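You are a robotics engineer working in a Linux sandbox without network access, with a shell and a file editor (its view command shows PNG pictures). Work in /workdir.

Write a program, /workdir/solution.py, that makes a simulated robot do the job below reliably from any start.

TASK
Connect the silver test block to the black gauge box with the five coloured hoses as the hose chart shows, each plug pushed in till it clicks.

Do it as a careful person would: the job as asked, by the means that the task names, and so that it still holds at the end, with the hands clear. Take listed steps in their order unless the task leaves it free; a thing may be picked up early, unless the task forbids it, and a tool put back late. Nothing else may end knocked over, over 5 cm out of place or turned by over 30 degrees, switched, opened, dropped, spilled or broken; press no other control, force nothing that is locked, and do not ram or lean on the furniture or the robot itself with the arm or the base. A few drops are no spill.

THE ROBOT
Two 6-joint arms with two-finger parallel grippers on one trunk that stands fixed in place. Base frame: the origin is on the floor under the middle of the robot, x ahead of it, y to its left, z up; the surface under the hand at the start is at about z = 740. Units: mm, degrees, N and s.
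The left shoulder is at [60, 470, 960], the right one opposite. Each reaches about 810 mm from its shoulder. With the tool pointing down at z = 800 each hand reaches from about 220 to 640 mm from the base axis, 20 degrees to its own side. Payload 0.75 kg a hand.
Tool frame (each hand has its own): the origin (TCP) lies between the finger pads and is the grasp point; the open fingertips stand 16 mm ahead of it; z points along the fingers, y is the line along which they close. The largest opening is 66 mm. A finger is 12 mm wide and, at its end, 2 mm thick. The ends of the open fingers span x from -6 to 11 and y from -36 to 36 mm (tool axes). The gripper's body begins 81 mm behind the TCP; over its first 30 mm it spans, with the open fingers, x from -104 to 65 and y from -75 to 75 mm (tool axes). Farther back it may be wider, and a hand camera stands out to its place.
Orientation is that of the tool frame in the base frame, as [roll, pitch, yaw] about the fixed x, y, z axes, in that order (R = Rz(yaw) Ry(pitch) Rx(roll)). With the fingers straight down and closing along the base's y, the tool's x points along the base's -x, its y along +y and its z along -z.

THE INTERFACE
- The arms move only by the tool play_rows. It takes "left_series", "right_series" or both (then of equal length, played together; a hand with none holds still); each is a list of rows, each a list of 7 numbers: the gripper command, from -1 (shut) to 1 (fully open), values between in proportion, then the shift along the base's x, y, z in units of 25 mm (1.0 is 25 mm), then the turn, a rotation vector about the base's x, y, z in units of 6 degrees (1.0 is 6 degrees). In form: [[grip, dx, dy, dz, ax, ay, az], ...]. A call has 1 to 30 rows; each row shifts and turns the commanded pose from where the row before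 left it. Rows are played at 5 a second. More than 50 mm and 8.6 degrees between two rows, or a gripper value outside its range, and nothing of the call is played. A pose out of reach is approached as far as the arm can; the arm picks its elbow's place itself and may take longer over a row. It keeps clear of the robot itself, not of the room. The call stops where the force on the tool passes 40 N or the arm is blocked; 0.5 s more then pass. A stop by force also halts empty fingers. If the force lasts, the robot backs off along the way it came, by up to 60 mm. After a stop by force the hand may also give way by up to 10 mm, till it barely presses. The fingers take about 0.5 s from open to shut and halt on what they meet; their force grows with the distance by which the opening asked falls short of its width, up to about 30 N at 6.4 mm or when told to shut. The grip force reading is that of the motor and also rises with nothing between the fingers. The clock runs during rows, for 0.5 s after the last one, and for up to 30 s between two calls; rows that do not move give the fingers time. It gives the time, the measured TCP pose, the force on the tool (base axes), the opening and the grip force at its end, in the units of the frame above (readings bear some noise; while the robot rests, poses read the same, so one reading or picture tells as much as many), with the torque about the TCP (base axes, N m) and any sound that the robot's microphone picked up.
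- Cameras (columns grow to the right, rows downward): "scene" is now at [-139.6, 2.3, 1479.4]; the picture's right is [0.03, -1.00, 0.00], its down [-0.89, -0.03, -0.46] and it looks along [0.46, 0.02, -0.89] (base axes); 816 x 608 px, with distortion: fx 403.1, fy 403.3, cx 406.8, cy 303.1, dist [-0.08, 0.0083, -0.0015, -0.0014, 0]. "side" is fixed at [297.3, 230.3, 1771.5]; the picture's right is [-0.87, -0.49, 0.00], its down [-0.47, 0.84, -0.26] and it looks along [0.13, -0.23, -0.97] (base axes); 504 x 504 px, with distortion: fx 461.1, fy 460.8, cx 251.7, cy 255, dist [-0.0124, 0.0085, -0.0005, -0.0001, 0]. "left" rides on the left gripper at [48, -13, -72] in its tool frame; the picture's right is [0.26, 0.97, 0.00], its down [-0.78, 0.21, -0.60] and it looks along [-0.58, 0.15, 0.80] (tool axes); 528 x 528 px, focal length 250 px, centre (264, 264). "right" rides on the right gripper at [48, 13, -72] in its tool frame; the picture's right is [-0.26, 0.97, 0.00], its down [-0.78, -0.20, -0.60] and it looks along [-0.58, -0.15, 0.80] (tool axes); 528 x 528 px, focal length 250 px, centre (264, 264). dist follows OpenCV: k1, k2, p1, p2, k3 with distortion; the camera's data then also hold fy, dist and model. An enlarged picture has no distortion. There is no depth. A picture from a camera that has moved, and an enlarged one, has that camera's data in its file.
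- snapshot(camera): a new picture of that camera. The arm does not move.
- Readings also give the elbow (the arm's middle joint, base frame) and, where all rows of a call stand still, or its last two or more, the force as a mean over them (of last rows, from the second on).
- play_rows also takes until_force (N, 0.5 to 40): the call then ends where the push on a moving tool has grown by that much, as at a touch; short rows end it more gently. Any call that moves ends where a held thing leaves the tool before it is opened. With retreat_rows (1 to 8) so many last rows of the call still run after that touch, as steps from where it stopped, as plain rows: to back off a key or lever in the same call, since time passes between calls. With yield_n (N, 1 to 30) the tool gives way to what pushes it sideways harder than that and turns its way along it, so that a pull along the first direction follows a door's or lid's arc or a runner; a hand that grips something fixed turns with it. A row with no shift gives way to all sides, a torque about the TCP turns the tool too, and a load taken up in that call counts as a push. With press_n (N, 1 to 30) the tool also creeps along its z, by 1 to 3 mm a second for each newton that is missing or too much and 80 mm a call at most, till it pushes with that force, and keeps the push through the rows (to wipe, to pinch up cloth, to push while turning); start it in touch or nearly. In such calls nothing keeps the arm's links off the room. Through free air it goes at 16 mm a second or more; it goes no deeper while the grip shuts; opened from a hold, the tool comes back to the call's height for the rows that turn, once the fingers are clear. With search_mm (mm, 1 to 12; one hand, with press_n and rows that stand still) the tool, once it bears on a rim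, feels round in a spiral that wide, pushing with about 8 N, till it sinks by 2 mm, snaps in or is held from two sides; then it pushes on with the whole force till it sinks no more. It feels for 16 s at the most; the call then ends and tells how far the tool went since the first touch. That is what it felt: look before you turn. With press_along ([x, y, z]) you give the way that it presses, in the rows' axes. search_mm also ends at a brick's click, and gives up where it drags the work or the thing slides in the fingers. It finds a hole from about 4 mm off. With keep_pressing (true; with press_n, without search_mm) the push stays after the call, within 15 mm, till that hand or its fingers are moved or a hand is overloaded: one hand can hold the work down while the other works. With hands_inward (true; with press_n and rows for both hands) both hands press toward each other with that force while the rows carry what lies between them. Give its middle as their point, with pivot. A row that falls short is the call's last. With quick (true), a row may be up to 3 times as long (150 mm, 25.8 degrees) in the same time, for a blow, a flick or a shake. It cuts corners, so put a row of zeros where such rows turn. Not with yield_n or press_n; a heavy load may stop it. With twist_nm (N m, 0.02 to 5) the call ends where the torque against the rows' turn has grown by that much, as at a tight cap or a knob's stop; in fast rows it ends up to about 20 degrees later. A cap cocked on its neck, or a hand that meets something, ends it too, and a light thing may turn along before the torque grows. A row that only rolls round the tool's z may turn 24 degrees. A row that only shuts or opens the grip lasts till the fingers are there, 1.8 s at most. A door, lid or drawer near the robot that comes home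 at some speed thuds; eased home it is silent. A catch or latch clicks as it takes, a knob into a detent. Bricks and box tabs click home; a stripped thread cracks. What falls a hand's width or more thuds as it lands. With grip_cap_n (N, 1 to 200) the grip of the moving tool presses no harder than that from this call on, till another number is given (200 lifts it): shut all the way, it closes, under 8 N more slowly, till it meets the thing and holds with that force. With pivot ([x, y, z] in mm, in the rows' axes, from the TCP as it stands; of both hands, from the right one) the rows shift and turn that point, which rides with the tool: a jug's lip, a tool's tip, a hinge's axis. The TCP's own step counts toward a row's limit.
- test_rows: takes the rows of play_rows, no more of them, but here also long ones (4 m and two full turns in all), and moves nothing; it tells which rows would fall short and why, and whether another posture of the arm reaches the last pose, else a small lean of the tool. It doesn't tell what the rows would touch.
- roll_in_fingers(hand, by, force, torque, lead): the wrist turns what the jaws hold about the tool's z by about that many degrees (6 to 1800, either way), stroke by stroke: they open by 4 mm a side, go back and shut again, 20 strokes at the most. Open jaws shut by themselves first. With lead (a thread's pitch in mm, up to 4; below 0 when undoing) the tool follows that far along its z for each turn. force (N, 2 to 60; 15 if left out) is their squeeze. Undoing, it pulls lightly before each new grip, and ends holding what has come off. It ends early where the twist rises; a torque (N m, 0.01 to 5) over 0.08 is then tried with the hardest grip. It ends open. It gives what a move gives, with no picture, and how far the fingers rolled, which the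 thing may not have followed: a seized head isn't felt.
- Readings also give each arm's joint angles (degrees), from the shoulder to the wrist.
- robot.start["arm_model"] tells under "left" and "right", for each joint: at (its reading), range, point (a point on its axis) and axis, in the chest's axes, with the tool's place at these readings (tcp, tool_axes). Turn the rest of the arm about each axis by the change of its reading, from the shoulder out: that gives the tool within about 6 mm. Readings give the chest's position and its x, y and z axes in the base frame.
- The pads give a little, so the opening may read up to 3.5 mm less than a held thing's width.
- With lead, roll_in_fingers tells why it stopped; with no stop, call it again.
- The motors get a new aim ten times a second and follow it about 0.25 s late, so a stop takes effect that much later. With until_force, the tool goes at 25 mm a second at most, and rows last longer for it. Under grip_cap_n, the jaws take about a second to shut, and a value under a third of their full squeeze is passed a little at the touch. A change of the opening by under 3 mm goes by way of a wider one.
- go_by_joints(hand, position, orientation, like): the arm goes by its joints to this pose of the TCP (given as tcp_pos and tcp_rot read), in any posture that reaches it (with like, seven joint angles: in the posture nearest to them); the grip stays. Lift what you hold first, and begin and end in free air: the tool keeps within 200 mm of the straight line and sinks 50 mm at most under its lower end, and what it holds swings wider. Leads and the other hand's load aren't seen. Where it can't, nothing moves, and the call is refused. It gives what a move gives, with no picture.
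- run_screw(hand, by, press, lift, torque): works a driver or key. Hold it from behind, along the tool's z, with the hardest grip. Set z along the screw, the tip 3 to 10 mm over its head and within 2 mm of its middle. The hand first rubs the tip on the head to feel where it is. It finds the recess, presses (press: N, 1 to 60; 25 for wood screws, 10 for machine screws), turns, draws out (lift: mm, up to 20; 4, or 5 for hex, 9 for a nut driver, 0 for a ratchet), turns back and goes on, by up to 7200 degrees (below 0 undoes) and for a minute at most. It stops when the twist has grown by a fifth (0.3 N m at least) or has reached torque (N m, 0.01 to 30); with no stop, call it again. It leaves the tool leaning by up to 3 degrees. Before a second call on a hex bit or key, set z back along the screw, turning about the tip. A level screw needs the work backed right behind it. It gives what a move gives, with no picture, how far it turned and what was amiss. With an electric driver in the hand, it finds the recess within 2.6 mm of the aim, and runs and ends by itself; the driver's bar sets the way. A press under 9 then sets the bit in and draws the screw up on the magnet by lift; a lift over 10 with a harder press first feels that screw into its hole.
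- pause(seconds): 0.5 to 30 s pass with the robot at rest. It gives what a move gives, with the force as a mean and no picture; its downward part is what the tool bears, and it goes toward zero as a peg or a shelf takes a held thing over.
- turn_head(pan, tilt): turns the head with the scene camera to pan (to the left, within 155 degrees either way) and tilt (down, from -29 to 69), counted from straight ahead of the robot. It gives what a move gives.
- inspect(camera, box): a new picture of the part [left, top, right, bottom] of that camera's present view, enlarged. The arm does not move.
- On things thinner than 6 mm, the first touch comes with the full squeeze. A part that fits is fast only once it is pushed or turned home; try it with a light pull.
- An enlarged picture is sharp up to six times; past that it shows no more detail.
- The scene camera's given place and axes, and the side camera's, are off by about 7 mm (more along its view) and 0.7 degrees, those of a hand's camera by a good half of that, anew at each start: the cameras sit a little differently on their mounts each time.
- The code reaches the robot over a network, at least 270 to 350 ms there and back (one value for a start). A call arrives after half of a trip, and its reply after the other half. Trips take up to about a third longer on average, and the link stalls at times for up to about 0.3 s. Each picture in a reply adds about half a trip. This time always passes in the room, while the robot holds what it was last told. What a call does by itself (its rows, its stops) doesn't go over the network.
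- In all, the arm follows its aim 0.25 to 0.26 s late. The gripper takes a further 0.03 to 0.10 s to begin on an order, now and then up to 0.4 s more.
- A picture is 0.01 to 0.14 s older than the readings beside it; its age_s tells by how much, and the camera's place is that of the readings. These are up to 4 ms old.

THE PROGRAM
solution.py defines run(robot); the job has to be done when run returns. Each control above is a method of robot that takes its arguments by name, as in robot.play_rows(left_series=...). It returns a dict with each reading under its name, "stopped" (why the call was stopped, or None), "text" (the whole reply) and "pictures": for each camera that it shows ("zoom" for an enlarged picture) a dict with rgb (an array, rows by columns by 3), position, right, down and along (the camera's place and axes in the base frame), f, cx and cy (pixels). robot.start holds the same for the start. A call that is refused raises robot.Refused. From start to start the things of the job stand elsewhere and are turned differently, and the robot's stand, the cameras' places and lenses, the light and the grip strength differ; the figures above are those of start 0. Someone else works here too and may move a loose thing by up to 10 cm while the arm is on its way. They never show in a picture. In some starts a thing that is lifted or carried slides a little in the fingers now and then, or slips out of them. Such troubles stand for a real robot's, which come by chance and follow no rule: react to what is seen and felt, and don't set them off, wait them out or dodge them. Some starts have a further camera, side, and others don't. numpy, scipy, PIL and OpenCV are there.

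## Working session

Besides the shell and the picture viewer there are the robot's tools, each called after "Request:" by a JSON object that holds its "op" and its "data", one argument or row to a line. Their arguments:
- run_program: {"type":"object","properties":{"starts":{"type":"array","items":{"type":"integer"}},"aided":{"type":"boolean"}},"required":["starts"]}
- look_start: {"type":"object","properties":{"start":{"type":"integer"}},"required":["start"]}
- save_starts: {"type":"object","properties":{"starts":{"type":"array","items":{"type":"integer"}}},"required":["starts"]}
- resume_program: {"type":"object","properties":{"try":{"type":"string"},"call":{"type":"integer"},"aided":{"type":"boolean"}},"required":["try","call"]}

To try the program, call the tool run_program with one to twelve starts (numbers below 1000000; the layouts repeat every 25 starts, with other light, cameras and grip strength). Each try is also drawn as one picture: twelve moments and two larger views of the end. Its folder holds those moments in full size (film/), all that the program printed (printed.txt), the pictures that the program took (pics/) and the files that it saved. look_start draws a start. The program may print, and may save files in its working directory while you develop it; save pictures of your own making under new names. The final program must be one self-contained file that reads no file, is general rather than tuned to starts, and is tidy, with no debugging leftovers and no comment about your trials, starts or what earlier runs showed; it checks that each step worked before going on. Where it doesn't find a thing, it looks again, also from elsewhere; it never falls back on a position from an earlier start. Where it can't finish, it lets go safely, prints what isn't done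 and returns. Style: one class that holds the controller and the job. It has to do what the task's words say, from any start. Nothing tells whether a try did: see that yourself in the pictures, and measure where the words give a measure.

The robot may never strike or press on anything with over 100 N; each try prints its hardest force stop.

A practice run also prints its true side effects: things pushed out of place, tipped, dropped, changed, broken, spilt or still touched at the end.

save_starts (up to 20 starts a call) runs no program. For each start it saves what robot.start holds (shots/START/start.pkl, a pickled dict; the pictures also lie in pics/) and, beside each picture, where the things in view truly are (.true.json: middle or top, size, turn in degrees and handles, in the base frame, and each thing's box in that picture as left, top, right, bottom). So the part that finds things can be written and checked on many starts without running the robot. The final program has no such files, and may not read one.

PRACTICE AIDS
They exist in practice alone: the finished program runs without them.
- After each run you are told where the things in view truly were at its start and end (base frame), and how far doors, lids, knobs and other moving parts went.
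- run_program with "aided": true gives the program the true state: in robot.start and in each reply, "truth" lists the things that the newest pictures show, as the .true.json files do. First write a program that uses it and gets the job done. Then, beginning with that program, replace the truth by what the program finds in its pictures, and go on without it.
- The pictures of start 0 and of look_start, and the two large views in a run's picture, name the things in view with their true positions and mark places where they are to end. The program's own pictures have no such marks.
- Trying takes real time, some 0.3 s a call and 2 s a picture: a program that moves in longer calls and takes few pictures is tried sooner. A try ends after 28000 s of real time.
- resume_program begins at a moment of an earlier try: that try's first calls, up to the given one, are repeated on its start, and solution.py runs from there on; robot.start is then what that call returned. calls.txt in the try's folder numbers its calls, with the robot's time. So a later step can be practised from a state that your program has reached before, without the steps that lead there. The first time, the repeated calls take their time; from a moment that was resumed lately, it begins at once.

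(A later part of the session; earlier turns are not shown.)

```bash
cd /workdir; sed -n 400,800p src/d_job.py; cat src/dev.py
```

```text
        for height in (22, 0, 0, 0):
            goals = {hand: self.grasp_pose(hand, plugs[hand].pos, lying[hand].pos, lying[hand].axes[:, 0], pitch[hand])
                     for hand in hands}
            if not all(goals.values()):
                return [hand for hand in hands if not goals[hand]]
            self.opening.update({hand: goal.opening if height == 0 else GRASP_OPENING for hand, goal in goals.items()})
            self.move({hand: (goal.pos - height * goal.axes[:, 2], goal.axes) for hand, goal in goals.items()},
                      step=12 if height else 6)
            for hand, goal in goals.items():
                last = lying[hand]
                view = self.look_down(hand, last.pos, 26)[0]
                lying[hand] = self.measure_plug(hand, colour, view, last.pos, yaw_of(last.axes[:, 0]))
                if lying[hand].quality < 0.42:
                    return [hand]
                pos, axes = self.pose[hand]
                blocked = UP * np.clip(pos[2] - goal.pos[2], 0, 5)
                off[hand] = abs((goal.pos + blocked + lying[hand].pos - last.pos - pos) @ axes)
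            hands = [hand for hand in hands if np.any(off[hand] > [3, 3, 2.5])]
            if not hands:
                break
        return [hand for hand in hands if off[hand].max() > 5]

    def check_hold(self, hand, colour, view=None):
        """Measures where the plug sits in the fingers, and tells whether it can be plugged in so."""
        gap, last = self.reply[f"{hand}_finger_gap"], self.held[hand]
        last.firm = False
        if not 12 < gap < 17.5:
            note("EMPTY", hand, gap)  #dbg
            return False
        view = view or self.look(hand, IN_HAND + lattice([-26, 26], [-12, 12], [-8, 10]))
        plug = fit_plug(view, colour, last.pos, last.axes)
        if plug.quality < max(0.6, last.quality - 0.05):
            sought = seek_plug(view, colour, IN_HAND + [0, 0, 2], tool_axes(0, PITCH).T, 9, [0], range(-44, 21, 4))
            plug = max(plug, sought, key=lambda found: found.quality)
        note("held", hand, plug.pos, "pitch", self.pitch_in_hand(plug), "yaw", np.degrees(plug.axes[1, 0]), "q", plug.quality, "gap", gap); shot(view, plug)  #dbg
        if plug.quality > 0.45:
            plug.firm = 14 < self.pitch_in_hand(plug) < 42 and plug.pos[2] < FINGER_TIP + 1.5
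            self.held[hand] = plug
        if not self.held[hand].firm: note("BADHOLD", hand)  #dbg
        return self.held[hand].firm

    @staticmethod
    def pitch_in_hand(plug):
        return np.degrees(np.arcsin(plug.axes[2, 0]))

    def pick(self, colour, plugs, lift=45.0):
        """Takes up all these plugs, one with each hand, or none; False if none."""
        pitch = {hand: self.posture(hand, colour)[0] for hand in plugs}
        lying, askew = {}, list(plugs)
        for _ in range(2):
            if askew:
                self.hover({hand: (plugs[hand].pos, plugs[hand].yaw, pitch[hand]) for hand in askew})
            lying.update({hand: self.spot_plug(hand, colour, plugs[hand]) for hand in askew})
            askew = [hand for hand in askew if lying[hand] and lying[hand].axes[:, 0] @ heading(plugs[hand].yaw)[:, 0] < 0.8]
            for hand in askew:
                plugs[hand].yaw = yaw_of(lying[hand].axes[:, 0])
        failed = [hand for hand in plugs if not lying[hand]] or askew or self.close_in(colour, plugs, lying, pitch)
        if not failed:
            self.relax(plugs)
            self.grip(plugs, 0)
            down = {hand: self.pose[hand] for hand in plugs}
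            self.move({hand: (pos + lift * (UP - lying[hand].axes[:, 0] / 3), axes)
                       for hand, (pos, axes) in down.items()}, step=15)
            for hand in plugs:
                self.held[hand] = SimpleNamespace(pos=IN_HAND, axes=tool_axes(0, pitch[hand]).T, quality=1)
            failed = [hand for hand in plugs if not self.check_hold(hand, colour)]
            if failed:
                self.move({hand: (pos + 5 * UP, axes) for hand, (pos, axes) in down.items()}, step=15)
        if failed:
            note("MISSED", failed)  #dbg
            for hand in failed:
                self.misses[colour, hand] += 1
            self.let_go(list(plugs))
        return not failed

    def let_go(self, hands, back=0.0):
        """Opens the fingers and draws them off, also back from the pin's side."""
        self.grip(hands, GRASP_OPENING)
        for hand in hands:
            self.held.pop(hand, None)
        self.move({hand: (self.pose[hand][0] + self.pose[hand][1] @ [back, 0, -55], self.pose[hand][1])
                   for hand in hands}, step=15)

    # ------------------------------------------------------------ making room

    def clear_spot(self, hand, colour, stub):
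        """Place and yaw at which a hand lets go so that the plug, stub from its fingers, lies free and in reach."""
        own = ndimage.binary_dilation(self.bench.maps[colour] > 0.4, disc(4))
        room = ndimage.distance_transform_edt(self.bench.bare | own)
        spots = lattice(range(280, 521, 10), SIDE[hand] * np.arange(-20, 360, 10), [LYING_Z])
        other, choices = OTHER[hand], []
        for yaw in SIDE[hand] * np.array(LAY_YAWS):
            way = heading(yaw)[:, 0]
            score = np.min([np.minimum(room[cell_of(spots + k * way)], 40) for k in (-20, 0, 20, 35)], 0)
            score = score - 0.05 * distance(spots, [340, 200 * SIDE[hand]]) + 0.1 * abs(yaw)
            score -= np.maximum(0, wrist_span(self.arms[hand], spots, tool_axes(yaw, PITCH)) - (LONGEST_SPAN - 45))
            score -= np.maximum(0, 270 - (spots - stub * way)[:, 0])
            if other in self.held or (colour, other) in self.latched:
                anchor = self.pose[other][0] if other in self.held else self.socket(other, colour)
                score -= np.maximum(0, distance(spots - stub * way, anchor) + stub - (HOSE_LENGTH - 60))
            choices.append((score.max(), spots[score.argmax()] - stub * way + self.offset[hand] * [1, 1, 0], yaw))
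        return max(choices, key=lambda choice: choice[0])[1:]

    def lay_down(self, hand, colour, stub=0.0):
        """Puts the plug or hose that the hand holds on a clear spot of the bench."""
        if self.reply[f"{hand}_finger_gap"] > 1.5:
            pitch = np.clip(self.pitch_in_hand(self.held[hand]), -10, 30) if hand in self.held else HOSE_PITCH
            spot, yaw = self.clear_spot(hand, colour, stub)
            note("LAY", hand, spot, yaw, stub)  #dbg
            start, axes = self.pose[hand][0], tool_axes(yaw, pitch)
            lifted = start + 40 * unit((spot - start) * [1, 1, 0]) + UP * max(0, BENCH + 100 - start[2])
            if self.move({hand: (lifted, self.pose[hand][1])}, {hand: (spot + 90 * UP, axes)}, step=20):
                self.move({hand: (spot + 14 * UP, axes)}, step=15)
            else:
                self.move({hand: (np.r_[self.pose[hand][0][:2], CARRY_Z], self.pose[hand][1])}, step=15)
        self.let_go([hand])

    def room_on_hose(self, maps, colour):
        """How far each cell of this hose is from the other colours; zero off the hose."""
        others = np.max([maps[other] for other in COLOURS if other != colour], 0) > 0.5
        others = cv2.morphologyEx(others.astype(np.uint8), cv2.MORPH_OPEN, disc(1)) > 0
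        return np.minimum(ndimage.distance_transform_edt(~others), 22) * (thin_parts(maps[colour]) > 0.5)

    def spot_hose(self, hand, colour, guess, direction):
        """Place and direction of a free part of the hose near guess, from a hand above it; or None."""
        _, corner, tones = self.look_down(hand, guess, 45)
        room = self.room_on_hose({other: likeness(tones, other) for other in COLOURS}, colour)
        cells = np.argwhere(room > 0)
        if len(cells) < 50:
            return None
        best = cells[np.argmax(room[tuple(cells.T)] - 0.4 * distance(cells + corner, guess))]
        near = cells[distance(cells, best) < 12]
        along = np.r_[np.linalg.svd(near - near.mean(0), full_matrices=False)[2][0], 0]
        note("take", hand, near.mean(0) + corner - guess[:2], yaw_of(along), room[tuple(best)])  #dbg
        return np.r_[near.mean(0) + corner, guess[2]], along * np.sign(along @ direction)

    def take_hose(self, hand, colour, place, direction):
        """Grips the hose near this surveyed place; False if the fingers did not get it alone."""
        self.hover({hand: (place, yaw_of(direction), HOSE_PITCH)})
        seen = place + self.offset[hand], direction
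        for height in (30, 7):
            seen = self.spot_hose(hand, colour, *seen)
            goal = seen and self.grasp_pose(hand, place, *seen, HOSE_PITCH)
            if not goal:
                return False
            self.opening[hand] = NARROW_OPENING
            self.move({hand: (goal.pos + height * UP, goal.axes)}, step=12)
        for opening in (12, 0):
            self.touch(hand, -UP, 25)
            self.relax([hand])
            self.grip([hand], opening)
        note("took", self.reply[f"{hand}_finger_gap"], self.reply[f"{hand}_ft_force"], self.pose[hand][0] - goal.pos)  #dbg
        return 2 < self.reply[f"{hand}_finger_gap"] < 9

    def fetch(self, hand, colour, course):
        """Draws a plug that cannot be gripped into the open by its hose; False if no part of it is free."""
        course = course if hand == "left" else course[::-1]
        unseen = max(0, HOSE_LENGTH + 25 * len(self.open_ends(colour)) - length_of(course))
        room = self.room_on_hose(self.bench.maps, colour)[cell_of(course)]
        stubs = np.r_[0, np.cumsum(distance(course[1:], course[:-1]))] + unseen
        usable = [i for i in range(5, len(course) - 5, 4) if stubs[i] > 45 and room[i] > 8 and course[i][0] > 225]
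        wanted = 45 + 35 * (self.fumbles[colour, hand] % 4)
        for i in sorted(usable, key=lambda i: abs(stubs[i] - wanted) - 8 * room[i])[:16]:
            place, direction = np.r_[course[i], HOSE_Z], np.r_[unit(course[i - 5] - course[i + 5]), 0]
            if self.grasp_pose(hand, place, place + self.offset[hand], direction, HOSE_PITCH):
                note("FETCH", hand, colour, course[i], stubs[i], room[i])  #dbg
                if self.take_hose(hand, colour, place, direction):
                    self.lay_down(hand, colour, min(stubs[i], 300))
                    self.misses[colour, hand] = 0
                else:
                    note("FUMBLED")  #dbg
                    self.let_go([hand])
                    self.fumbles[colour, hand] += 1
                return True
        return False

    # ------------------------------------------------------------ plugging in

    def facing(self, hand, socket, true_axes, gap, aside=0.0):
        """The pose, as read, that holds the pin gap before the socket and aside of the line of sight."""
        plug, inward = self.held[hand], self.boxes[hand].axes[:, 0]
        true_axes = turn_onto(true_axes @ plug.axes[:, 0], inward) @ true_axes
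        tip = plug.pos + PIN_TIP * plug.axes[:, 0] + [0, aside, 0]
        return socket - gap * inward - true_axes @ tip, true_axes @ self.skew[hand].T

    def sight_line(self, hand):
        """How far aside of the pin a socket has to be for the camera to see it between the fingers."""
        eye = self.camera[hand].pos[1]
        return np.sign(eye) * np.clip(22 - 2.1 * abs(eye), -10, 0)

    def carry(self, colour, hose):
        """Takes the held plugs before their sockets; False if the hose caught on something."""
        ready = {}
        for hand in self.held:
            axes = tool_axes(yaw_of(self.boxes[hand].axes[:, 0]), *self.posture(hand, colour))
            pos, axes = self.facing(hand, self.socket(hand, colour) + self.offset[hand], axes, 60, self.sight_line(hand))
            ready[hand] = np.r_[pos[:2], CARRY_Z], axes
        now = {hand: self.pose[hand] for hand in ready}
        if len(ready) == 2 and not any(self.open_ends(other) for other in hose.under):
            # High and near the robot, other loops slide off it; laid down going forward, it pushes none away.
            stages = [{hand: (np.r_[max(pos[0] - 30, 260), pos[1], BENCH + 140], axes) for hand, (pos, axes) in now.items()},
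                      {hand: (np.r_[np.clip(pos[0], 260, 300), pos[1], BENCH + 280], axes) for hand, (pos, axes) in now.items()},
                      {hand: (np.r_[max(pos[0] - 150, 270), pos[1], BENCH + 230], axes) for hand, (pos, axes) in ready.items()}]
        else:
            stages = [{hand: (np.r_[(pos[:2] * 3 + ready[hand][0][:2]) / 4, BENCH + 130], axes)
                       for hand, (pos, axes) in now.items()},
                      {hand: (pos + [-40, 0, 55], axes) for hand, (pos, axes) in ready.items()}]
        if self.move(*stages, ready, step=25):
            return True
        lost = [hand for hand in ready if self.reply[f"{hand}_finger_gap"] < 3]
        if lost:
            self.let_go(lost)
        return bool(lost) and (not self.held or self.carry(colour, hose))

    def find_socket(self, hand, colour, guess, spread, reach):
        """Measures plug and socket in one picture, and from the socket the tool's true axes."""
        pos, axes = self.pose[hand]
        box, plug = self.boxes[hand], self.held[hand]
        near = (guess - pos) @ axes @ self.skew[hand]
        view = self.look(hand, np.vstack([plug.pos + lattice([-16, 22], [-9, 9], [-9, 9]),
                                          near + (11 + reach / 2) * lattice([0], [-1, 1], [-1, 1])]))
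        if not self.check_hold(hand, colour, view):
            return None
        plug = self.held[hand]
        self.hide_fingers(view, hand)
        for length, radius in ((13.0, 8.7), (PIN_TIP, 3.2)):
            hide(view, np.array([heading(0, roll) @ [x, 0, radius] for x in (0, length)
                                 for roll in range(0, 360, 30)]) @ plug.axes.T + plug.pos)
        pos, axes = self.pose[hand]
        true_axes = axes @ self.skew[hand]
        found = fit(view, socket_outline, likeness(view.tones, "brass"), (guess - pos) @ true_axes,
                    true_axes.T @ box.axes, [spread] * 3 + [min(spread / 2, 4)] * 3, reach)
        note("socket", hand, "q", found.quality, "shown", found.shown, "sd", found.sd[:3], np.degrees(found.sd[3:]), "rel", plug.axes.T @ (found.pos - plug.pos)); shot(view, found)  #dbg
        if found.quality < 0.3 or found.shown < 0.25:
            return None
        true_axes = box.axes @ found.axes.T
        self.skew[hand] = axes.T @ true_axes
        note("   at", pos + true_axes @ found.pos, pos + true_axes @ found.pos - guess, "skew", np.degrees(turn_between(np.eye(3), self.skew[hand])))  #dbg
        return pos + true_axes @ found.pos

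    def true_axes(self, hand):
        return self.pose[hand][1] @ self.skew[hand]

    def mouth(self, hand, socket):
        """Where the tool is when the pin is at the mouth of the socket."""
        plug = self.held[hand]
        return socket - self.true_axes(hand) @ (plug.pos + PIN_TIP * plug.axes[:, 0])

    def line_up(self, hand, colour):
        """Brings the pin just before its socket, and returns where that is."""
        guess, inward = self.socket(hand, colour) + self.offset[hand], self.boxes[hand].axes[:, 0]
        socket = None
        for aside in (0, 10, -10):
            self.move(*({hand: self.facing(hand, guess, self.true_axes(hand), gap, self.sight_line(hand) + aside)}
                        for gap in (52, 38)), step=10)
            socket = self.find_socket(hand, colour, guess, 10, 16)
            if socket is not None or not self.held[hand].firm:
                break
        if socket is None:
            return None
        self.offset[hand] = self.offset[hand] + socket - guess
        self.move({hand: self.facing(hand, socket, self.true_axes(hand), 22, 0.6 * self.sight_line(hand))}, step=4)
        socket = self.find_socket(hand, colour, socket, 3, 4)
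        if socket is None:
            return None
        self.move({hand: self.facing(hand, socket, self.true_axes(hand), 14)}, step=4)
        self.glide(hand, self.mouth(hand, socket) - 10 * inward)
        closer = self.find_socket(hand, colour, socket, 1.2, 0)
        if not self.held[hand].firm:
            return None
        socket = socket if closer is None else closer
        for gap in (7, 4.5, 2.5, 1):
            self.glide(hand, self.mouth(hand, socket) - gap * inward)
        note("lined", self.boxes[hand].axes.T @ self.true_axes(hand) @ self.held[hand].axes[:, 0] * 57.3, "q", np.degrees(self.joints[hand]))  #dbg
        return socket

    def load(self, hand, force):
        """How far each motor's aim has to lead its joint to push the plug home with this force."""
        jacobian = forward(self.arms[hand], self.joints[hand])[2]
        return jacobian[:3].T @ self.boxes[hand].axes[:, 0] * force / 1000 / STIFFNESS

    def astray(self, hand, socket):
        """Depth of the pin, and how far it is to the left of and above the socket's axis."""
        return (self.pose[hand][0] - self.mouth(hand, socket)) @ self.boxes[hand].axes

    def slide_in(self, hand, socket):
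        """Slides the pin in as far as the catch with a few newtons; False if it meets the rim."""
        inward, clicks = self.boxes[hand].axes[:, 0], self.clicks
        force, short = 0.0, 0.0
        for _ in range(14):
            depth = self.astray(hand, socket)[0]
            change = self.joint_step(hand, (2 - 0.9 * short) * inward)
            force += 0.8 * short
            aim = self.aim[hand] + change if short else self.step_aim(hand, change)[0]
            if not self.pull_joints({hand: aim + self.load(hand, 0.8 * short)}):
                break
            short = np.clip(2 + depth - self.astray(hand, socket)[0], 0.01, 2)
            note("  slide F %.1f" % force, self.astray(hand, socket), "lead", np.degrees(self.aim[hand] - self.joints[hand]), self.reply[hand + "_ft_force"], self.reply.get("heard") or "")  #dbg
            if self.clicks > clicks or force > 6 or self.astray(hand, socket)[0] > SEAT + 2 - 1.75 * short:
                break
        return self.astray(hand, socket)[0] > SEAT - 3

    def press_home(self, hand, socket):
        """Raises the push step by step till the catch clicks."""
        clicks, start = self.clicks, self.astray(hand, socket)[0]
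        for _ in range(8):
            change = self.joint_step(hand, 0.4 * self.boxes[hand].axes[:, 0])
            moving = self.pull_joints({hand: self.aim[hand] + change + self.load(hand, 2)})
            note("  press", self.astray(hand, socket), "lead", np.degrees(self.aim[hand] - self.joints[hand]), self.reply[hand + "_ft_force"], self.reply.get("heard") or "")  #dbg
            if self.clicks > clicks or not moving or self.astray(hand, socket)[0] > start + 6:
                break

    def plug_in(self, hand, colour):
        """Latches the held plug in its socket and lets go of it; False if that did not work."""
        for _ in range(3):
            clicks = self.clicks
            socket = self.line_up(hand, colour)
            if socket is not None:
                seated = self.slide_in(hand, socket)
                if seated and self.clicks == clicks:
                    self.press_home(hand, socket)
                self.relax([hand])
                note("RESULT", colour, hand, "lean", self.posture(hand, colour), "seated", seated, "click", self.clicks > clicks, self.astray(hand, socket))  #dbg
                if self.clicks > clicks:
                    self.latched.add((colour, hand))
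                    self.let_go([hand], back=8)
                    return True
            else: note("NOSOCKET", hand)  #dbg
            self.move({hand: (self.pose[hand][0] - 25 * self.boxes[hand].axes[:, 0], self.pose[hand][1])}, step=6)
            if not self.held[hand].firm:
                break
        return False

    # ------------------------------------------------------------ the whole job

    def graspable(self, hand, plug, latched):
        return any(self.grasps(hand, plug.pos, heading(plug.yaw)[:, 0], PITCH, latched))

    def next_hose(self, hoses):
        """The first hose of the order in which the hoses get least in each other's way."""
        outwards = -np.array([self.boxes[hand].axes[:2, 0] for hand in HANDS])
        costs = {}
        for first, hose in hoses.items():
            sockets = np.array([self.socket(hand, first)[:2] for hand in HANDS])
            loop = np.vstack([sockets + 15 * outwards, hose_loop(sockets + 38 * outwards, outwards)])
            doubt = 10 + 0.07 * cdist(loop, sockets).min(1)
            for later, other in hoses.items():
                gaps = [np.maximum(distance(loop, plug.pos) - 16, 0) for plug in other.plugs.values()]
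                blocked = sum(self.graspable(hand, plug, self.latched) and not self.graspable(
                    hand, plug, self.latched | {(first, end) for end in HANDS}) for hand, plug in other.plugs.items())
                costs[first, later] = (
                    sum(8 * np.exp(-0.5 * (gap / doubt) ** 2).max() for gap in gaps) + 20 * blocked
                    + sum(10 * (later in plug.under) for plug in hose.plugs.values()) + 9 * (later in hose.under)
                    + 3 * self.setbacks[first] + 0.003 * (other.course[:, 0].mean() - hose.course[:, 0].mean()))
        order = min(permutations(hoses), key=lambda order: sum(
            costs[first, later] for i, first in enumerate(order) for later in order[i + 1:]))
        note("order", order, [round(costs[a, b], 1) for i, a in enumerate(order) for b in order[i + 1:]])  #dbg
        return order[0]

    def serve(self, colour, hose):
        """Connects a hose, or first brings an end of it to where its plug can be gripped."""
        note("==== connect", colour)  #dbg
        for hand in self.open_ends(colour):
            plug = hose.plugs.get(hand)
            if (not plug or plug.under or self.misses[colour, hand] > 1) and self.fetch(hand, colour, hose.course):
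                return
        if hose.plugs and self.pick(colour, hose.plugs) and self.carry(colour, hose):
            for hand in list(self.held):
                self.plug_in(hand, colour)
        for hand in list(self.held):
            self.lay_down(hand, colour)

    def run(self):
        self.calibrate()
        for rounds_left in range(ROUNDS, -1, -1):
            self.park()
            if not self.survey():
                print("The test block or the gauge box is not to be found.")
                break
            hoses = {colour: self.find_hose(colour) for colour in COLOURS if self.open_ends(colour)}
            hoses = {colour: hose for colour, hose in hoses.items() if hose}
            if not hoses or not rounds_left:
                break
            if rounds_left == ROUNDS:
                self.sight_sockets()
            colour = self.next_hose(hoses)
            before = len(self.latched)
            self.serve(colour, hoses[colour])
            self.setbacks[colour] += 0.5 * (len(self.latched) == before)
        missing = [f"{colour} hose at the {BOX_NAME[hand]}" for colour in COLOURS for hand in self.open_ends(colour)]
        print("Not connected: " + ", ".join(missing) if missing else "All five hoses are connected.")


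def run(robot):
    HoseJob(robot).run()


# ======== dev only
import pickle, traceback, os
np.set_printoptions(precision=2, suppress=True, linewidth=220)
cv2.setNumThreads(1)
_dbg = open('dbg.txt', 'w'); _job = []; _log = []; _shots = [0]
def note(*a):
    t = _job[0].reply['t'] if _job and hasattr(_job[0], 'reply') else 0
    print('%5.1f' % t, *[('%.2f' % x if isinstance(x, (float, np.floating)) else x) for x in a], file=_dbg, flush=True)
def shot(view, found):
    im = np.clip(255 * (view.rgb / 255) ** 0.7, 0, 255).astype('uint8')
    edge = cv2.morphologyEx(view.clear, cv2.MORPH_GRADIENT, np.ones((2, 2))) > 0
    im[edge] = (0, 160, 255)
    for u, w in zip(project(view, found.points @ found.axes.T + found.pos), found.support):
        cv2.circle(im, tuple(np.round(u * 8).astype(int).tolist()), 10, (255, 0, 255) if w > 0.25 else (255, 255, 0), -1, cv2.LINE_AA, 3)
    _shots[0] += 1
    cv2.imwrite('o%03d.jpg' % _shots[0], im[:, :, ::-1], [1, 85]); print('      -> o%03d' % _shots[0], file=_dbg)
_kept = []; _zooms = [0]
def keep(view, *args):
    _kept.append((_zooms[0] - 1, _job[0].reply['t'], {h: _job[0].reply[h + '_finger_gap'] for h in HANDS}, dict(_job[0].mat), view.pos, view.axes, view.f, view.centre, bool(view.clear.min() < 1), args))
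class _Robot:
    def __init__(s, r): s._r = r; s.start = r.start; s.Refused = r.Refused; s.n = 0
    def __getattr__(s, name):
        def call(**kw):
            r = getattr(s._r, name)(**kw); s.n += 1; _zooms[0] += name == 'inspect'
            rec = {k: v for k, v in r.items() if k not in ('pictures', 'text')}
            rec['pics'] = {k: {a: b for a, b in p.items() if a != 'rgb'} for k, p in (r.get('pictures') or {}).items()}
            _log.append((name, kw, rec))
            if r.get('heard'): note('HEARD', r['heard'], 'call', s.n)
            if name == 'test_rows' and 'every row is in reach' not in r['text']: note('test_rows:', r['text'][:200].replace('\n', ' '))
            return r
        return call
def run(robot):
    job = HoseJob.__new__(HoseJob); _job.append(job)
    try:
        job.__init__(_Robot(robot)); job.run()
    except Exception:
        print(traceback.format_exc()[-900:]); note(traceback.format_exc())
    finally:
        pickle.dump(_kept, open('kept.pkl', 'wb'))
        pickle.dump((robot.start['arm_model'], _log), open('log.pkl', 'wb'))
```

```bash
cd /workdir; cat tmp/exp2.py; for s in 8 19; do echo == $s; grep -v -- '-> o' runs/029_start$s/dbg.txt | cut -c1-200 | tail -70; done
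```

```text
def tell(self):
    for th in self.reply.get('truth') or []:
        if 'gauge' in th['name'] or 'yellow test plug' in th['name']: note('   TRUE', th['name'], th['centre'], th['yaw'], th['tilt'])
def haul(self, tracks):
    lead = {h: self.aim[h] - self.joints[h] for h in tracks}
    for step in zip(*tracks.values()):
        goals = dict(zip(tracks, step))
        ok = self.pull_joints({h: goals[h] + lead[h] for h in tracks}, 2)
        for h in tracks:
            lead[h] = lead[h] + 0.6 * (goals[h] - self.joints[h])
            Jm = forward(self.arms[h], self.joints[h])[2]
            d = self.aim[h] - self.joints[h]; d = d - np.clip(d, -PLAY, PLAY)
            F = np.linalg.lstsq(Jm[:3].T, d * STIFFNESS * 1000, rcond=None)[0]
            note('  haul', h, self.pose[h][0].round(0), 'lag', (self.aimed(h, goals[h])[0] - self.pose[h][0]).round(0), 'Fest', F.round(0), 'F', self.reply[h + '_ft_force'], self.reply[h + '_finger_gap'])
        if not ok: return False
    return True
def brace(self, hand, box, end):
    inward = box.axes[:, 0]; arm = self.arms[hand]
    for along in end * np.arange(125, -60, -10):
        tip = box.pos + box.axes @ [-8, along, 8]
        yaw = yaw_of(inward) + np.clip(yaw_of(tip - arm.points[1]) - yaw_of(inward), -55, 55)
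        for pitch in range(30, 61, 5):
            axes = tool_axes(yaw, pitch); pos = tip - FINGER_TIP * axes[:, 2]
            if wrist_span(arm, pos + self.offset[hand] + 8 * inward, axes) < LONGEST_SPAN - 5 and not self.collides(pos + hand_points(0) @ axes.T, ()):
                note('BRACE', hand, along, yaw, pitch)
                self.opening[hand] = 0; pos = pos + self.offset[hand]
                self.move({hand: (pos - 90 * axes[:, 2] - 30 * inward, axes)}, {hand: (pos - 14 * inward, axes)}, step=20)
                return self.touch(hand, inward, 50)
def _run(self):
    self.calibrate(); self.park(); self.survey(); self.sight_sockets()
    box = self.boxes['right']; P = find_plugs(self.bench.maps['yellow'], MAP_CORNER)
    note([(p.pos, p.yaw, p.score) for p in P[:4]])
    plugs = {}
    for p in P[:2]:
        h = 'left' if (p.pos - box.pos) @ box.axes[:, 1] > 0 else 'right'
        if np.sin(np.radians(p.yaw)) * SIDE[h] < 0: p.yaw += 180
        plugs[h] = p
    depth = (plugs['right'].pos - box.pos) @ box.axes[:, 0]
    note('depth', depth)
    if depth > 110:
        self.pick('yellow', plugs, 15); tell(self)
        now = dict(self.pose)
        corner = box.pos + box.axes @ [90, 145, -36]
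        W = lambda v, h: corner + box.axes @ v + self.offset[h]
        for l, r, ly, ry in (([-70, 110, 140], [30, -230, 150], 60, -80), ([-30, 60, 190], [25, -130, 195], 45, -60), ([-10, 70, 200], [25, -60, 220], 45, -45), ([0, 110, 200], [25, -40, 250], 45, -45), ([0, 130, 230], [25, -30, 290], 45, -45)):
            G = {'left': (W(l, 'left'), tool_axes(ly, 10)), 'right': (W(r, 'right'), tool_axes(ry, 10))}
            n = 8 if l[0] == -70 else 4
            ok = haul(self, {h: self.line(h, self.joints[h], G[h], n) for h in HANDS})
            self.reply = dict(self.reply, truth=self.robot.snapshot(camera='scene').get('truth')); tell(self)
            if not ok: break
        self.relax(HANDS)
    else:
        self.move({'left': (np.array([300, 250, 950.]), tool_axes(0, 20))})
        self.pick('yellow', {'right': plugs['right']}, 15); tell(self)
        note('touch', brace(self, 'left', box, -1))
        hold = self.joints['left']
        for v in ([-10, -200, -5], [-90, -195, 5], [-170, -170, 20], [-210, -100, 30]):
            goal = box.pos + box.axes @ v + self.offset['right'], tool_axes(-115, 10)
            tr = self.line('right', self.joints['right'], goal, 6)
            ok = haul(self, {'right': tr, 'left': [hold] * len(tr)})
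            self.reply = dict(self.reply, truth=self.robot.snapshot(camera='scene').get('truth')); tell(self)
            if not ok: break
        self.relax(HANDS)
        self.move({'left': (self.pose['left'][0] - 80 * self.pose['left'][1][:, 2] - [20, 0, 0], self.pose['left'][1])})
        self.let_go(['right']); self.park(); self.survey()
HoseJob.run = _run
== 8
 31.8    TRUE yellow test plug [471.0, 245.0, 749.0] 13.00 90
 31.8    TRUE yellow test plug [584.0, -291.0, 749.0] 70.00 91
 31.8 BRACE left -65 -48.70 60
 37.8   move left [ 464.04 -136.6   794.36] err [ -3.04   3.8  -19.46] [ 0.85  1.15 -0.82]
 39.0   glide left [2.48 0.27 0.  ] err [-1.58 -1.57  0.  ] [-1  1 -1  1 -1 -1]
 39.0 touch True
 40.5   haul right [ 565. -248.  856.] lag [ 1. -2. -2.] Fest [-1. -1. -0.] F [18.8, 11.8, -1.4] 28.10
 40.5   haul left [ 462. -134.  775.] lag [-0.  0. -0.] Fest [ 0. -0. -0.] F [-4.8, 5.4, 8.1] 0.00
 41.9   haul right [ 551. -256.  842.] lag [ 1. -0. -3.] Fest [ 0. -1. -0.] F [16.5, 10.6, -2.4] 28.10
 41.9   haul left [ 462. -134.  775.] lag [-0.  0. -0.] Fest [0. 0. 0.] F [-5.8, 5.4, 8.4] 0.00
 43.4   haul right [ 534. -264.  821.] lag [ 2.  1. -2.] Fest [ 0. -1. -0.] F [15.0, 8.8, -3.8] 28.10
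 43.4   haul left [ 462. -134.  775.] lag [ 0.  0. -0.] Fest [-0.  0.  0.] F [-4.7, 4.3, 6.8] 0.00
 44.8   haul right [ 519. -271.  803.] lag [ 1.  1. -2.] Fest [ 0. -1. -0.] F [13.8, 7.7, -3.7] 28.10
 44.8   haul left [ 462. -135.  775.] lag [-0.  1. -1.] Fest [-0.  0.  0.] F [-4.6, 2.4, 6.2] 0.00
 46.3   haul right [ 504. -277.  785.] lag [ 1.  1. -1.] Fest [ 2. -0. -0.] F [13.3, 7.5, -5.1] 28.10
 46.3   haul left [ 462. -135.  776.] lag [-0.  1. -1.] Fest [-0.  1.  0.] F [-3.4, -1.1, 2.3] 0.00
 47.7   haul right [ 496. -280.  774.] lag [-1. -1. -1.] Fest [ 1. -1. -0.] F [11.2, 6.4, -4.6] 28.10
 47.7   haul left [ 461. -134.  774.] lag [1. 0. 1.] Fest [-0.  0.  0.] F [-3.4, 1.7, 3.5] 0.00
 47.7    TRUE yellow test plug [471.0, 245.0, 749.0] 13.00 90
 47.7    TRUE yellow test plug [584.0, -291.0, 749.0] 70.00 91
 49.7   haul right [ 486. -282.  777.] lag [ 0.  2. -2.] Fest [ 1. -0. -0.] F [13.4, 4.4, -4.9] 28.10
 49.7   haul left [ 461. -134.  773.] lag [1. 0. 2.] Fest [ 0.  0. -0.] F [-3.8, 3.6, 6.0] 0.00
 51.1   haul right [ 473. -283.  778.] lag [-0.  2. -2.] Fest [ 1.  0. -0.] F [11.2, 5.4, -5.3] 28.10
 51.1   haul left [ 461. -134.  774.] lag [0. 0. 1.] Fest [0. 0. 0.] F [-0.4, 0.6, 1.8] 0.00
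 52.5   haul right [ 457. -281.  781.] lag [-1. -1. -2.] Fest [ 2.  0. -1.] F [10.2, 5.4, -5.8] 28.10
 52.5   haul left [ 461. -134.  774.] lag [1. 0. 1.] Fest [0. 0. 0.] F [-3.2, 1.8, 4.5] 0.00
 54.0   haul right [ 440. -283.  783.] lag [-1. -0. -3.] Fest [ 3.  1. -2.] F [10.9, 5.2, -4.2] 28.10
 54.0   haul left [ 461. -134.  774.] lag [1. 0. 1.] Fest [ 0.  0. -0.] F [-1.7, -3.0, -0.4] 0.00
 55.4   haul right [ 426. -283.  784.] lag [-1. -1. -2.] Fest [ 3.  1. -3.] F [9.8, 5.3, -4.8] 28.10
 55.4   haul left [ 461. -134.  774.] lag [1. 0. 1.] Fest [0. 0. 0.] F [-0.5, -2.2, -1.5] 0.00
 56.9   haul right [ 416. -284.  784.] lag [-0.  0. -1.] Fest [ 3.  1. -3.] F [9.1, 5.1, -4.6] 28.10
 56.9   haul left [ 462. -134.  773.] lag [ 0. -0.  1.] Fest [ 0.  0. -0.] F [-2.1, -2.4, 0.0] 0.00
 56.9    TRUE yellow test plug [471.0, 245.0, 749.0] 13.00 90
 56.9    TRUE yellow test plug [584.0, -291.0, 749.0] 70.00 91
 58.8   haul right [ 406. -282.  788.] lag [ 0.  0. -2.] Fest [ 4.  1. -3.] F [9.0, 5.0, -4.3] 28.10
 58.8   haul left [ 462. -134.  774.] lag [ 0. -0.  1.] Fest [0. 0. 0.] F [-1.5, -1.2, 0.9] 0.00
 60.3   haul right [ 392. -280.  790.] lag [-0.  1. -2.] Fest [ 4.  2. -4.] F [10.3, 5.0, -5.0] 28.10
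 60.3   haul left [ 462. -134.  774.] lag [ 0. -0.  1.] Fest [0. 1. 0.] F [-3.0, -1.5, 0.6] 0.00
 61.7   haul right [ 375. -276.  792.] lag [-0. -0. -1.] Fest [ 4.  1. -5.] F [8.3, 5.6, -4.7] 28.10
 61.7   haul left [ 461. -134.  772.] lag [ 1. -0.  3.] Fest [ 1.  0. -0.] F [-3.7, -0.7, 0.2] 0.00
 63.2   haul right [ 359. -273.  795.] lag [-1. -0. -1.] Fest [ 5.  2. -5.] F [8.1, 5.1, -4.2] 28.10
 63.2   haul left [ 461. -134.  772.] lag [ 1. -0.  2.] Fest [ 1. -0. -0.] F [-3.8, 1.9, 4.4] 0.00
 64.6   haul right [ 344. -269.  797.] lag [-0. -1. -1.] Fest [ 5.  2. -6.] F [8.1, 5.2, -5.0] 28.10
 64.6   haul left [ 461. -134.  772.] lag [ 1. -0.  2.] Fest [ 1. -0. -0.] F [-4.3, 2.8, 3.8] 0.00
 66.0   haul right [ 333. -267.  799.] lag [ 0. -1. -2.] Fest [ 5.  2. -7.] F [7.7, 6.3, -4.8] 28.10
 66.0   haul left [ 462. -134.  775.] lag [-1.  0.  0.] Fest [ 1.  0. -0.] F [-4.0, -0.1, -0.9] 0.00
 66.0    TRUE yellow test plug [471.0, 245.0, 749.0] 143.00 90
 66.0    TRUE yellow test plug [584.0, -291.0, 749.0] 56.00 91
 66.0    TRUE black gauge box [530.0, -81.0, 778.0] -84.00 1
 68.0   haul right [ 328. -260.  800.] lag [-0.  1.  1.] Fest [ 5.  2. -7.] F [5.1, 3.2, -5.2] 28.10
 68.0   haul left [ 461. -134.  772.] lag [ 1. -0.  3.] Fest [ 1. -1. -0.] F [-3.8, 1.4, 2.2] 0.00
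 69.4   haul right [ 319. -250.  802.] lag [0. 2. 0.] Fest [ 4.  3. -7.] F [-0.9, -1.9, -4.3] 28.10
 69.4   haul left [ 461. -134.  774.] lag [0. 0. 1.] Fest [ 1. -0. -0.] F [-3.7, -0.8, 0.5] 0.00
 70.9   haul right [ 310. -235.  805.] lag [ 0. -0. -1.] Fest [ 5.  4. -8.] F [-1.5, -1.8, -6.0] 28.10
 70.9   haul left [ 461. -134.  774.] lag [1. 0. 1.] Fest [ 1. -0. -0.] F [-3.9, 1.0, 1.3] 0.00
 72.3   haul right [ 301. -221.  807.] lag [-1. -1. -2.] Fest [ 5.  4. -9.] F [-1.9, -3.9, -2.1] 28.10
 72.3   haul left [ 463. -135.  776.] lag [-1.  1. -1.] Fest [-1.  3.  1.] F [-2.8, -2.7, -2.5] 0.00
 73.8   haul right [ 294. -210.  810.] lag [-2. -0. -3.] Fest [  5.   5. -11.] F [-3.2, -4.6, -2.2] 28.10
 73.8   haul left [ 462. -134.  774.] lag [0. 0. 1.] Fest [-1.  3.  1.] F [-4.9, -1.2, -0.8] 0.00
 75.2   haul right [ 287. -202.  812.] lag [-1. -1. -5.] Fest [  6.   6. -14.] F [-4.8, -5.9, 0.0] 28.10
 75.2   haul left [ 462. -134.  774.] lag [0. 0. 1.] Fest [-2.  4.  1.] F [-3.2, -5.0, -2.8] 0.00
 75.2    TRUE yellow test plug [471.0, 245.0, 749.0] 15.00 90
 75.2    TRUE yellow test plug [584.0, -291.0, 749.0] 61.00 91
 75.2    TRUE black gauge box [530.0, -81.0, 778.0] -84.00 1
 79.0   move left [397.16 -82.31 815.9 ] err [ 4.84 -0.59 -0.3 ] [ 0.35 -0.26  0.28]
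 82.1   move right [ 290.64 -195.32  876.76] err [ 4.96  2.52 17.04] [-1.16 -2.6  -0.26]
 87.8   move left [300 470 980] err [ 0.4 -5.4 17.6] [ 1.34 -0.21  0.51]
 87.8   move right [ 300 -470  980] err [-0.2  2.2  5.8] [ 0.85  0.99 -0.2 ]
 87.8 box left [504. 225.] 0.00 1.26 1.80
 87.8 box right [463.   -85.75] 6.30 1.02 1.21
== 19
 27.7 spot right [(array([10.36, -3.68]), -75.0, np.float32(1.32), np.float32(1.0))]
 27.7 lying right [ 547.46 -326.18  751.31] [-0.54  0.82 -3.06] yaw -76.81 rel [ 8.53 10.57 75.28] 22.44 q 0.74
 27.7 lying right [ 547.32 -325.59  751.98] [-0.68  1.41 -2.39] yaw 103.02 rel [ 8.81 10.54 74.43] -22.56 q 0.60
 27.7   grasp right [ 0.21 -0.36 -0.91] 28.00
 31.3   move right [ 540.53 -315.36  783.01] err [-3.43 -1.84 -4.81] [-0.09  0.64 -0.04]
 31.3 lying right [ 545.04 -324.78  749.86] [-2.41  1.41 -1.45] yaw -76.32 rel [ 2.91  1.4  30.34] 22.04 q 0.77
 31.3   grasp right [ 0.22 -0.35 -0.91] 28.00
 34.4   move right [ 542.81 -321.79  761.54] err [-0.61 -0.31  3.36] [-0.04 -0.01 -0.15]
 34.4 lying right [ 544.36 -324.87  749.37] [-0.68 -0.09 -0.49] yaw -76.24 rel [ 3.21 -1.8  15.53] 22.18 q 0.74
 39.7   move right [ 543.31 -315.54  780.99] err [3.09 0.04 0.71] [ 0.02 -0.09  0.14]
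 39.7 held right [ 2.37 -0.69 16.69] pitch 22.07 yaw -1.56 q 0.68 gap 14.10
 39.7    TRUE yellow test plug [440.0, 205.0, 749.0] 17.00 90
 39.7    TRUE yellow test plug [548.0, -327.0, 764.0] -164.00 89
 39.7 BRACE left -85 -55.75 60
 47.2   move left [ 441.05 -154.17  789.02] err [ -5.15   3.97 -16.82] [-0.04  0.77 -1.37]
 48.6   glide left [2.49 0.24 0.  ] err [ 0.82 -1.09  0.1 ] [-1  1 -1 -1 -1 -1]
 49.9   glide left [2.49 0.24 0.  ] err [-0.67  0.66  0.5 ] [-1  1 -1 -1 -1 -1]
 51.2   glide left [2.49 0.24 0.  ] err [ 0.34 -0.33  0.  ] [-1  1 -1 -1 -1 -1]
 52.5   glide left [2.49 0.24 0.  ] err [-0.07  0.63  0.1 ] [-1  1 -1 -1 -1 -1]
 53.9   glide left [2.49 0.24 0.  ] err [-0.05 -0.48  0.8 ] [-1  1 -1 -1 -1 -1]
 55.1   glide left [2.49 0.24 0.  ] err [ 0.56  0.4  -0.2 ] [-1  1 -1 -1 -1 -1]
 56.2 SHORT ["left hand out of reach, approached as far as the arm canrow 1 (row 1: the arm can't take that pose from this posture; short by 3.0 mm and 0.0 degrees)"]
 56.2   glide left [2.49 0.24 0.  ] err [-2.16 -0.5  -0.3 ] [-1  1 -1 -1 -1 -1]
 56.2 touch True
 57.6   haul right [ 542. -311.  786.] lag [-2.  3.  1.] Fest [-0.  0.  0.] F [8.1, 1.5, -4.7] 14.10
 57.6   haul left [ 452. -150.  773.] lag [-0. -1.  0.] Fest [  8. -12.  -4.] F [-1.2, 1.4, 6.1] 0.00
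 59.1   haul right [ 526. -303.  784.] lag [-2.  2.  0.] Fest [-1.  0.  0.] F [12.4, 2.2, -5.3] 14.10
 59.1   haul left [ 452. -151.  773.] lag [ 0. -0.  0.] Fest [  8. -11.  -4.] F [-1.7, 1.2, 5.4] 0.00
 60.7   haul right [ 508. -295.  784.] lag [-0. -0. -1.] Fest [-0.  0.  0.] F [11.8, 4.4, -4.1] 14.10
 60.7   haul left [ 452. -151.  773.] lag [-0. -0.  0.] Fest [  7. -11.  -4.] F [-2.0, 1.7, 4.3] 0.00
 62.2   haul right [ 492. -287.  782.] lag [-2. -1. -2.] Fest [-2. -0.  0.] F [11.8, 3.8, -2.4] 14.10
 62.2   haul left [ 452. -151.  773.] lag [-0. -0.  1.] Fest [  7. -11.  -4.] F [-1.8, 0.7, 3.8] 0.00
 63.6   haul right [ 477. -281.  782.] lag [-1. -1. -4.] Fest [-2. -0. -1.] F [12.2, 4.7, -1.6] 14.10
 63.6   haul left [ 451. -151.  772.] lag [1. 0. 1.] Fest [ 6. -9. -3.] F [-3.6, 1.1, 8.6] 0.00
 65.1   haul right [ 468. -276.  782.] lag [-2. -1. -5.] Fest [-4. -1. -1.] F [11.8, 3.8, 1.0] 14.10
 65.1   haul left [ 452. -151.  772.] lag [0. 0. 1.] Fest [ 5. -7. -2.] F [-2.3, 1.0, 6.8] 0.00
 65.1    TRUE yellow test plug [440.0, 205.0, 749.0] 16.00 90
 65.1    TRUE yellow test plug [467.0, -281.0, 767.0] -100.00 78
 67.1   haul right [ 458. -276.  782.] lag [1. 0. 1.] Fest [-3. -1. -1.] F [12.2, 5.6, 0.5] 14.10
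 67.1   haul left [ 452. -151.  772.] lag [-0.  0.  1.] Fest [ 2. -3. -1.] F [-3.3, 1.6, 3.5] 0.00
 68.6   haul right [ 443. -274.  782.] lag [ 1. -0.  2.] Fest [-3. -1. -1.] F [12.2, 5.6, -3.8] 14.10
 68.6   haul left [ 452. -151.  772.] lag [-0.  0.  1.] Fest [ 1. -1. -0.] F [-0.9, -0.1, 3.3] 0.00
 70.1   haul right [ 426. -273.  782.] lag [ 1. -1.  3.] Fest [-4. -2. -1.] F [14.7, 7.0, -7.9] 14.10
 70.1   haul left [ 452. -151.  772.] lag [-0.  0.  1.] Fest [0. 0. 0.] F [-1.6, 0.4, 2.4] 0.00
 71.6   haul right [ 411. -274.  784.] lag [-0.  1.  1.] Fest [-3. -1. -0.] F [12.6, 6.5, -9.1] 14.10
 71.6   haul left [ 452. -151.  772.] lag [-0. -0.  1.] Fest [0. 0. 0.] F [2.3, 0.1, -1.9] 0.00
 73.0   haul right [ 397. -272.  786.] lag [-1.  0.  1.] Fest [-4. -2.  0.] F [15.1, 8.0, -8.5] 14.10
 73.0   haul left [ 452. -150.  771.] lag [-0. -1.  3.] Fest [-0.  0.  0.] F [2.0, -0.6, -3.7] 0.00
 74.5   haul right [ 387. -270.  788.] lag [-1. -1. -1.] Fest [-4. -2. -0.] F [15.6, 7.8, -8.4] 14.10
 74.5   haul left [ 452. -150.  770.] lag [ 0. -1.  3.] Fest [-0.  0.  0.] F [0.8, -0.2, -0.7] 0.00
 74.5    TRUE yellow test plug [440.0, 205.0, 749.0] 11.00 90
 74.5    TRUE yellow test plug [386.0, -276.0, 774.0] -101.00 79
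 76.5   haul right [ 378. -267.  792.] lag [-1. -0. -2.] Fest [-4. -2. -0.] F [15.2, 8.3, -8.7] 14.10
 76.5   haul left [ 452. -150.  770.] lag [ 1. -1.  3.] Fest [0. 0. 0.] F [-0.2, -0.3, -0.4] 0.00
 78.0   haul right [ 365. -263.  793.] lag [-2.  0. -1.] Fest [-5. -3.  0.] F [17.2, 9.1, -9.7] 14.10
 78.0   haul left [ 447. -153.  771.] lag [5. 2. 2.] Fest [ 1.  0. -0.] F [-1.9, 0.1, -0.3] 0.00
 79.5   haul right [ 352. -256.  798.] lag [-6. -1. -3.] Fest [-9. -5.  1.] F [22.7, 12.0, -11.7] 14.10
 79.5   haul left [ 442. -156.  770.] lag [10.  5.  3.] Fest [2. 2. 0.] F [-6.1, 0.1, -0.9] 0.00
 79.5 HEARD thud call 50
 81.3 STOPPED stopped in row 3 (right hand): the held thing left the tool; the commanded pose is now the measured one
 81.3   haul right [ 325. -255.  798.] lag [6. 2. 0.] Fest [0. 0. 0.] F [0.3, -1.2, 0.3] 0.00
 81.3   haul left [ 439. -158.  770.] lag [13.  7.  3.] Fest [0. 0. 0.] F [1.1, -0.2, -2.7] 0.00
 81.3    TRUE yellow test plug [440.0, 205.0, 749.0] 11.00 90
 81.3    TRUE yellow test plug [362.0, -278.0, 751.0] -138.00 77
 86.2   move left [383.65 -98.19 810.48] err [ 2.35  2.09 -3.38] [ 0.98 -0.48  0.16]
 89.5   move right [ 328.71 -244.82  851.66] err [ 0.19  1.02 -2.16] [-0.1   0.26  0.06]
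100.2   move left [300 470 980] err [ 1.1 -6.7 19.2] [ 1.7  -0.57 -0.19]
100.2   move right [ 300 -470  980] err [1.9 1.8 5.5] [ 1.13  1.27 -0.3 ]
100.2 box left [480.75 217.75] -6.15 1.36 1.94
100.2 box right [446.5 -82.5] -12.90 1.02 1.28
```

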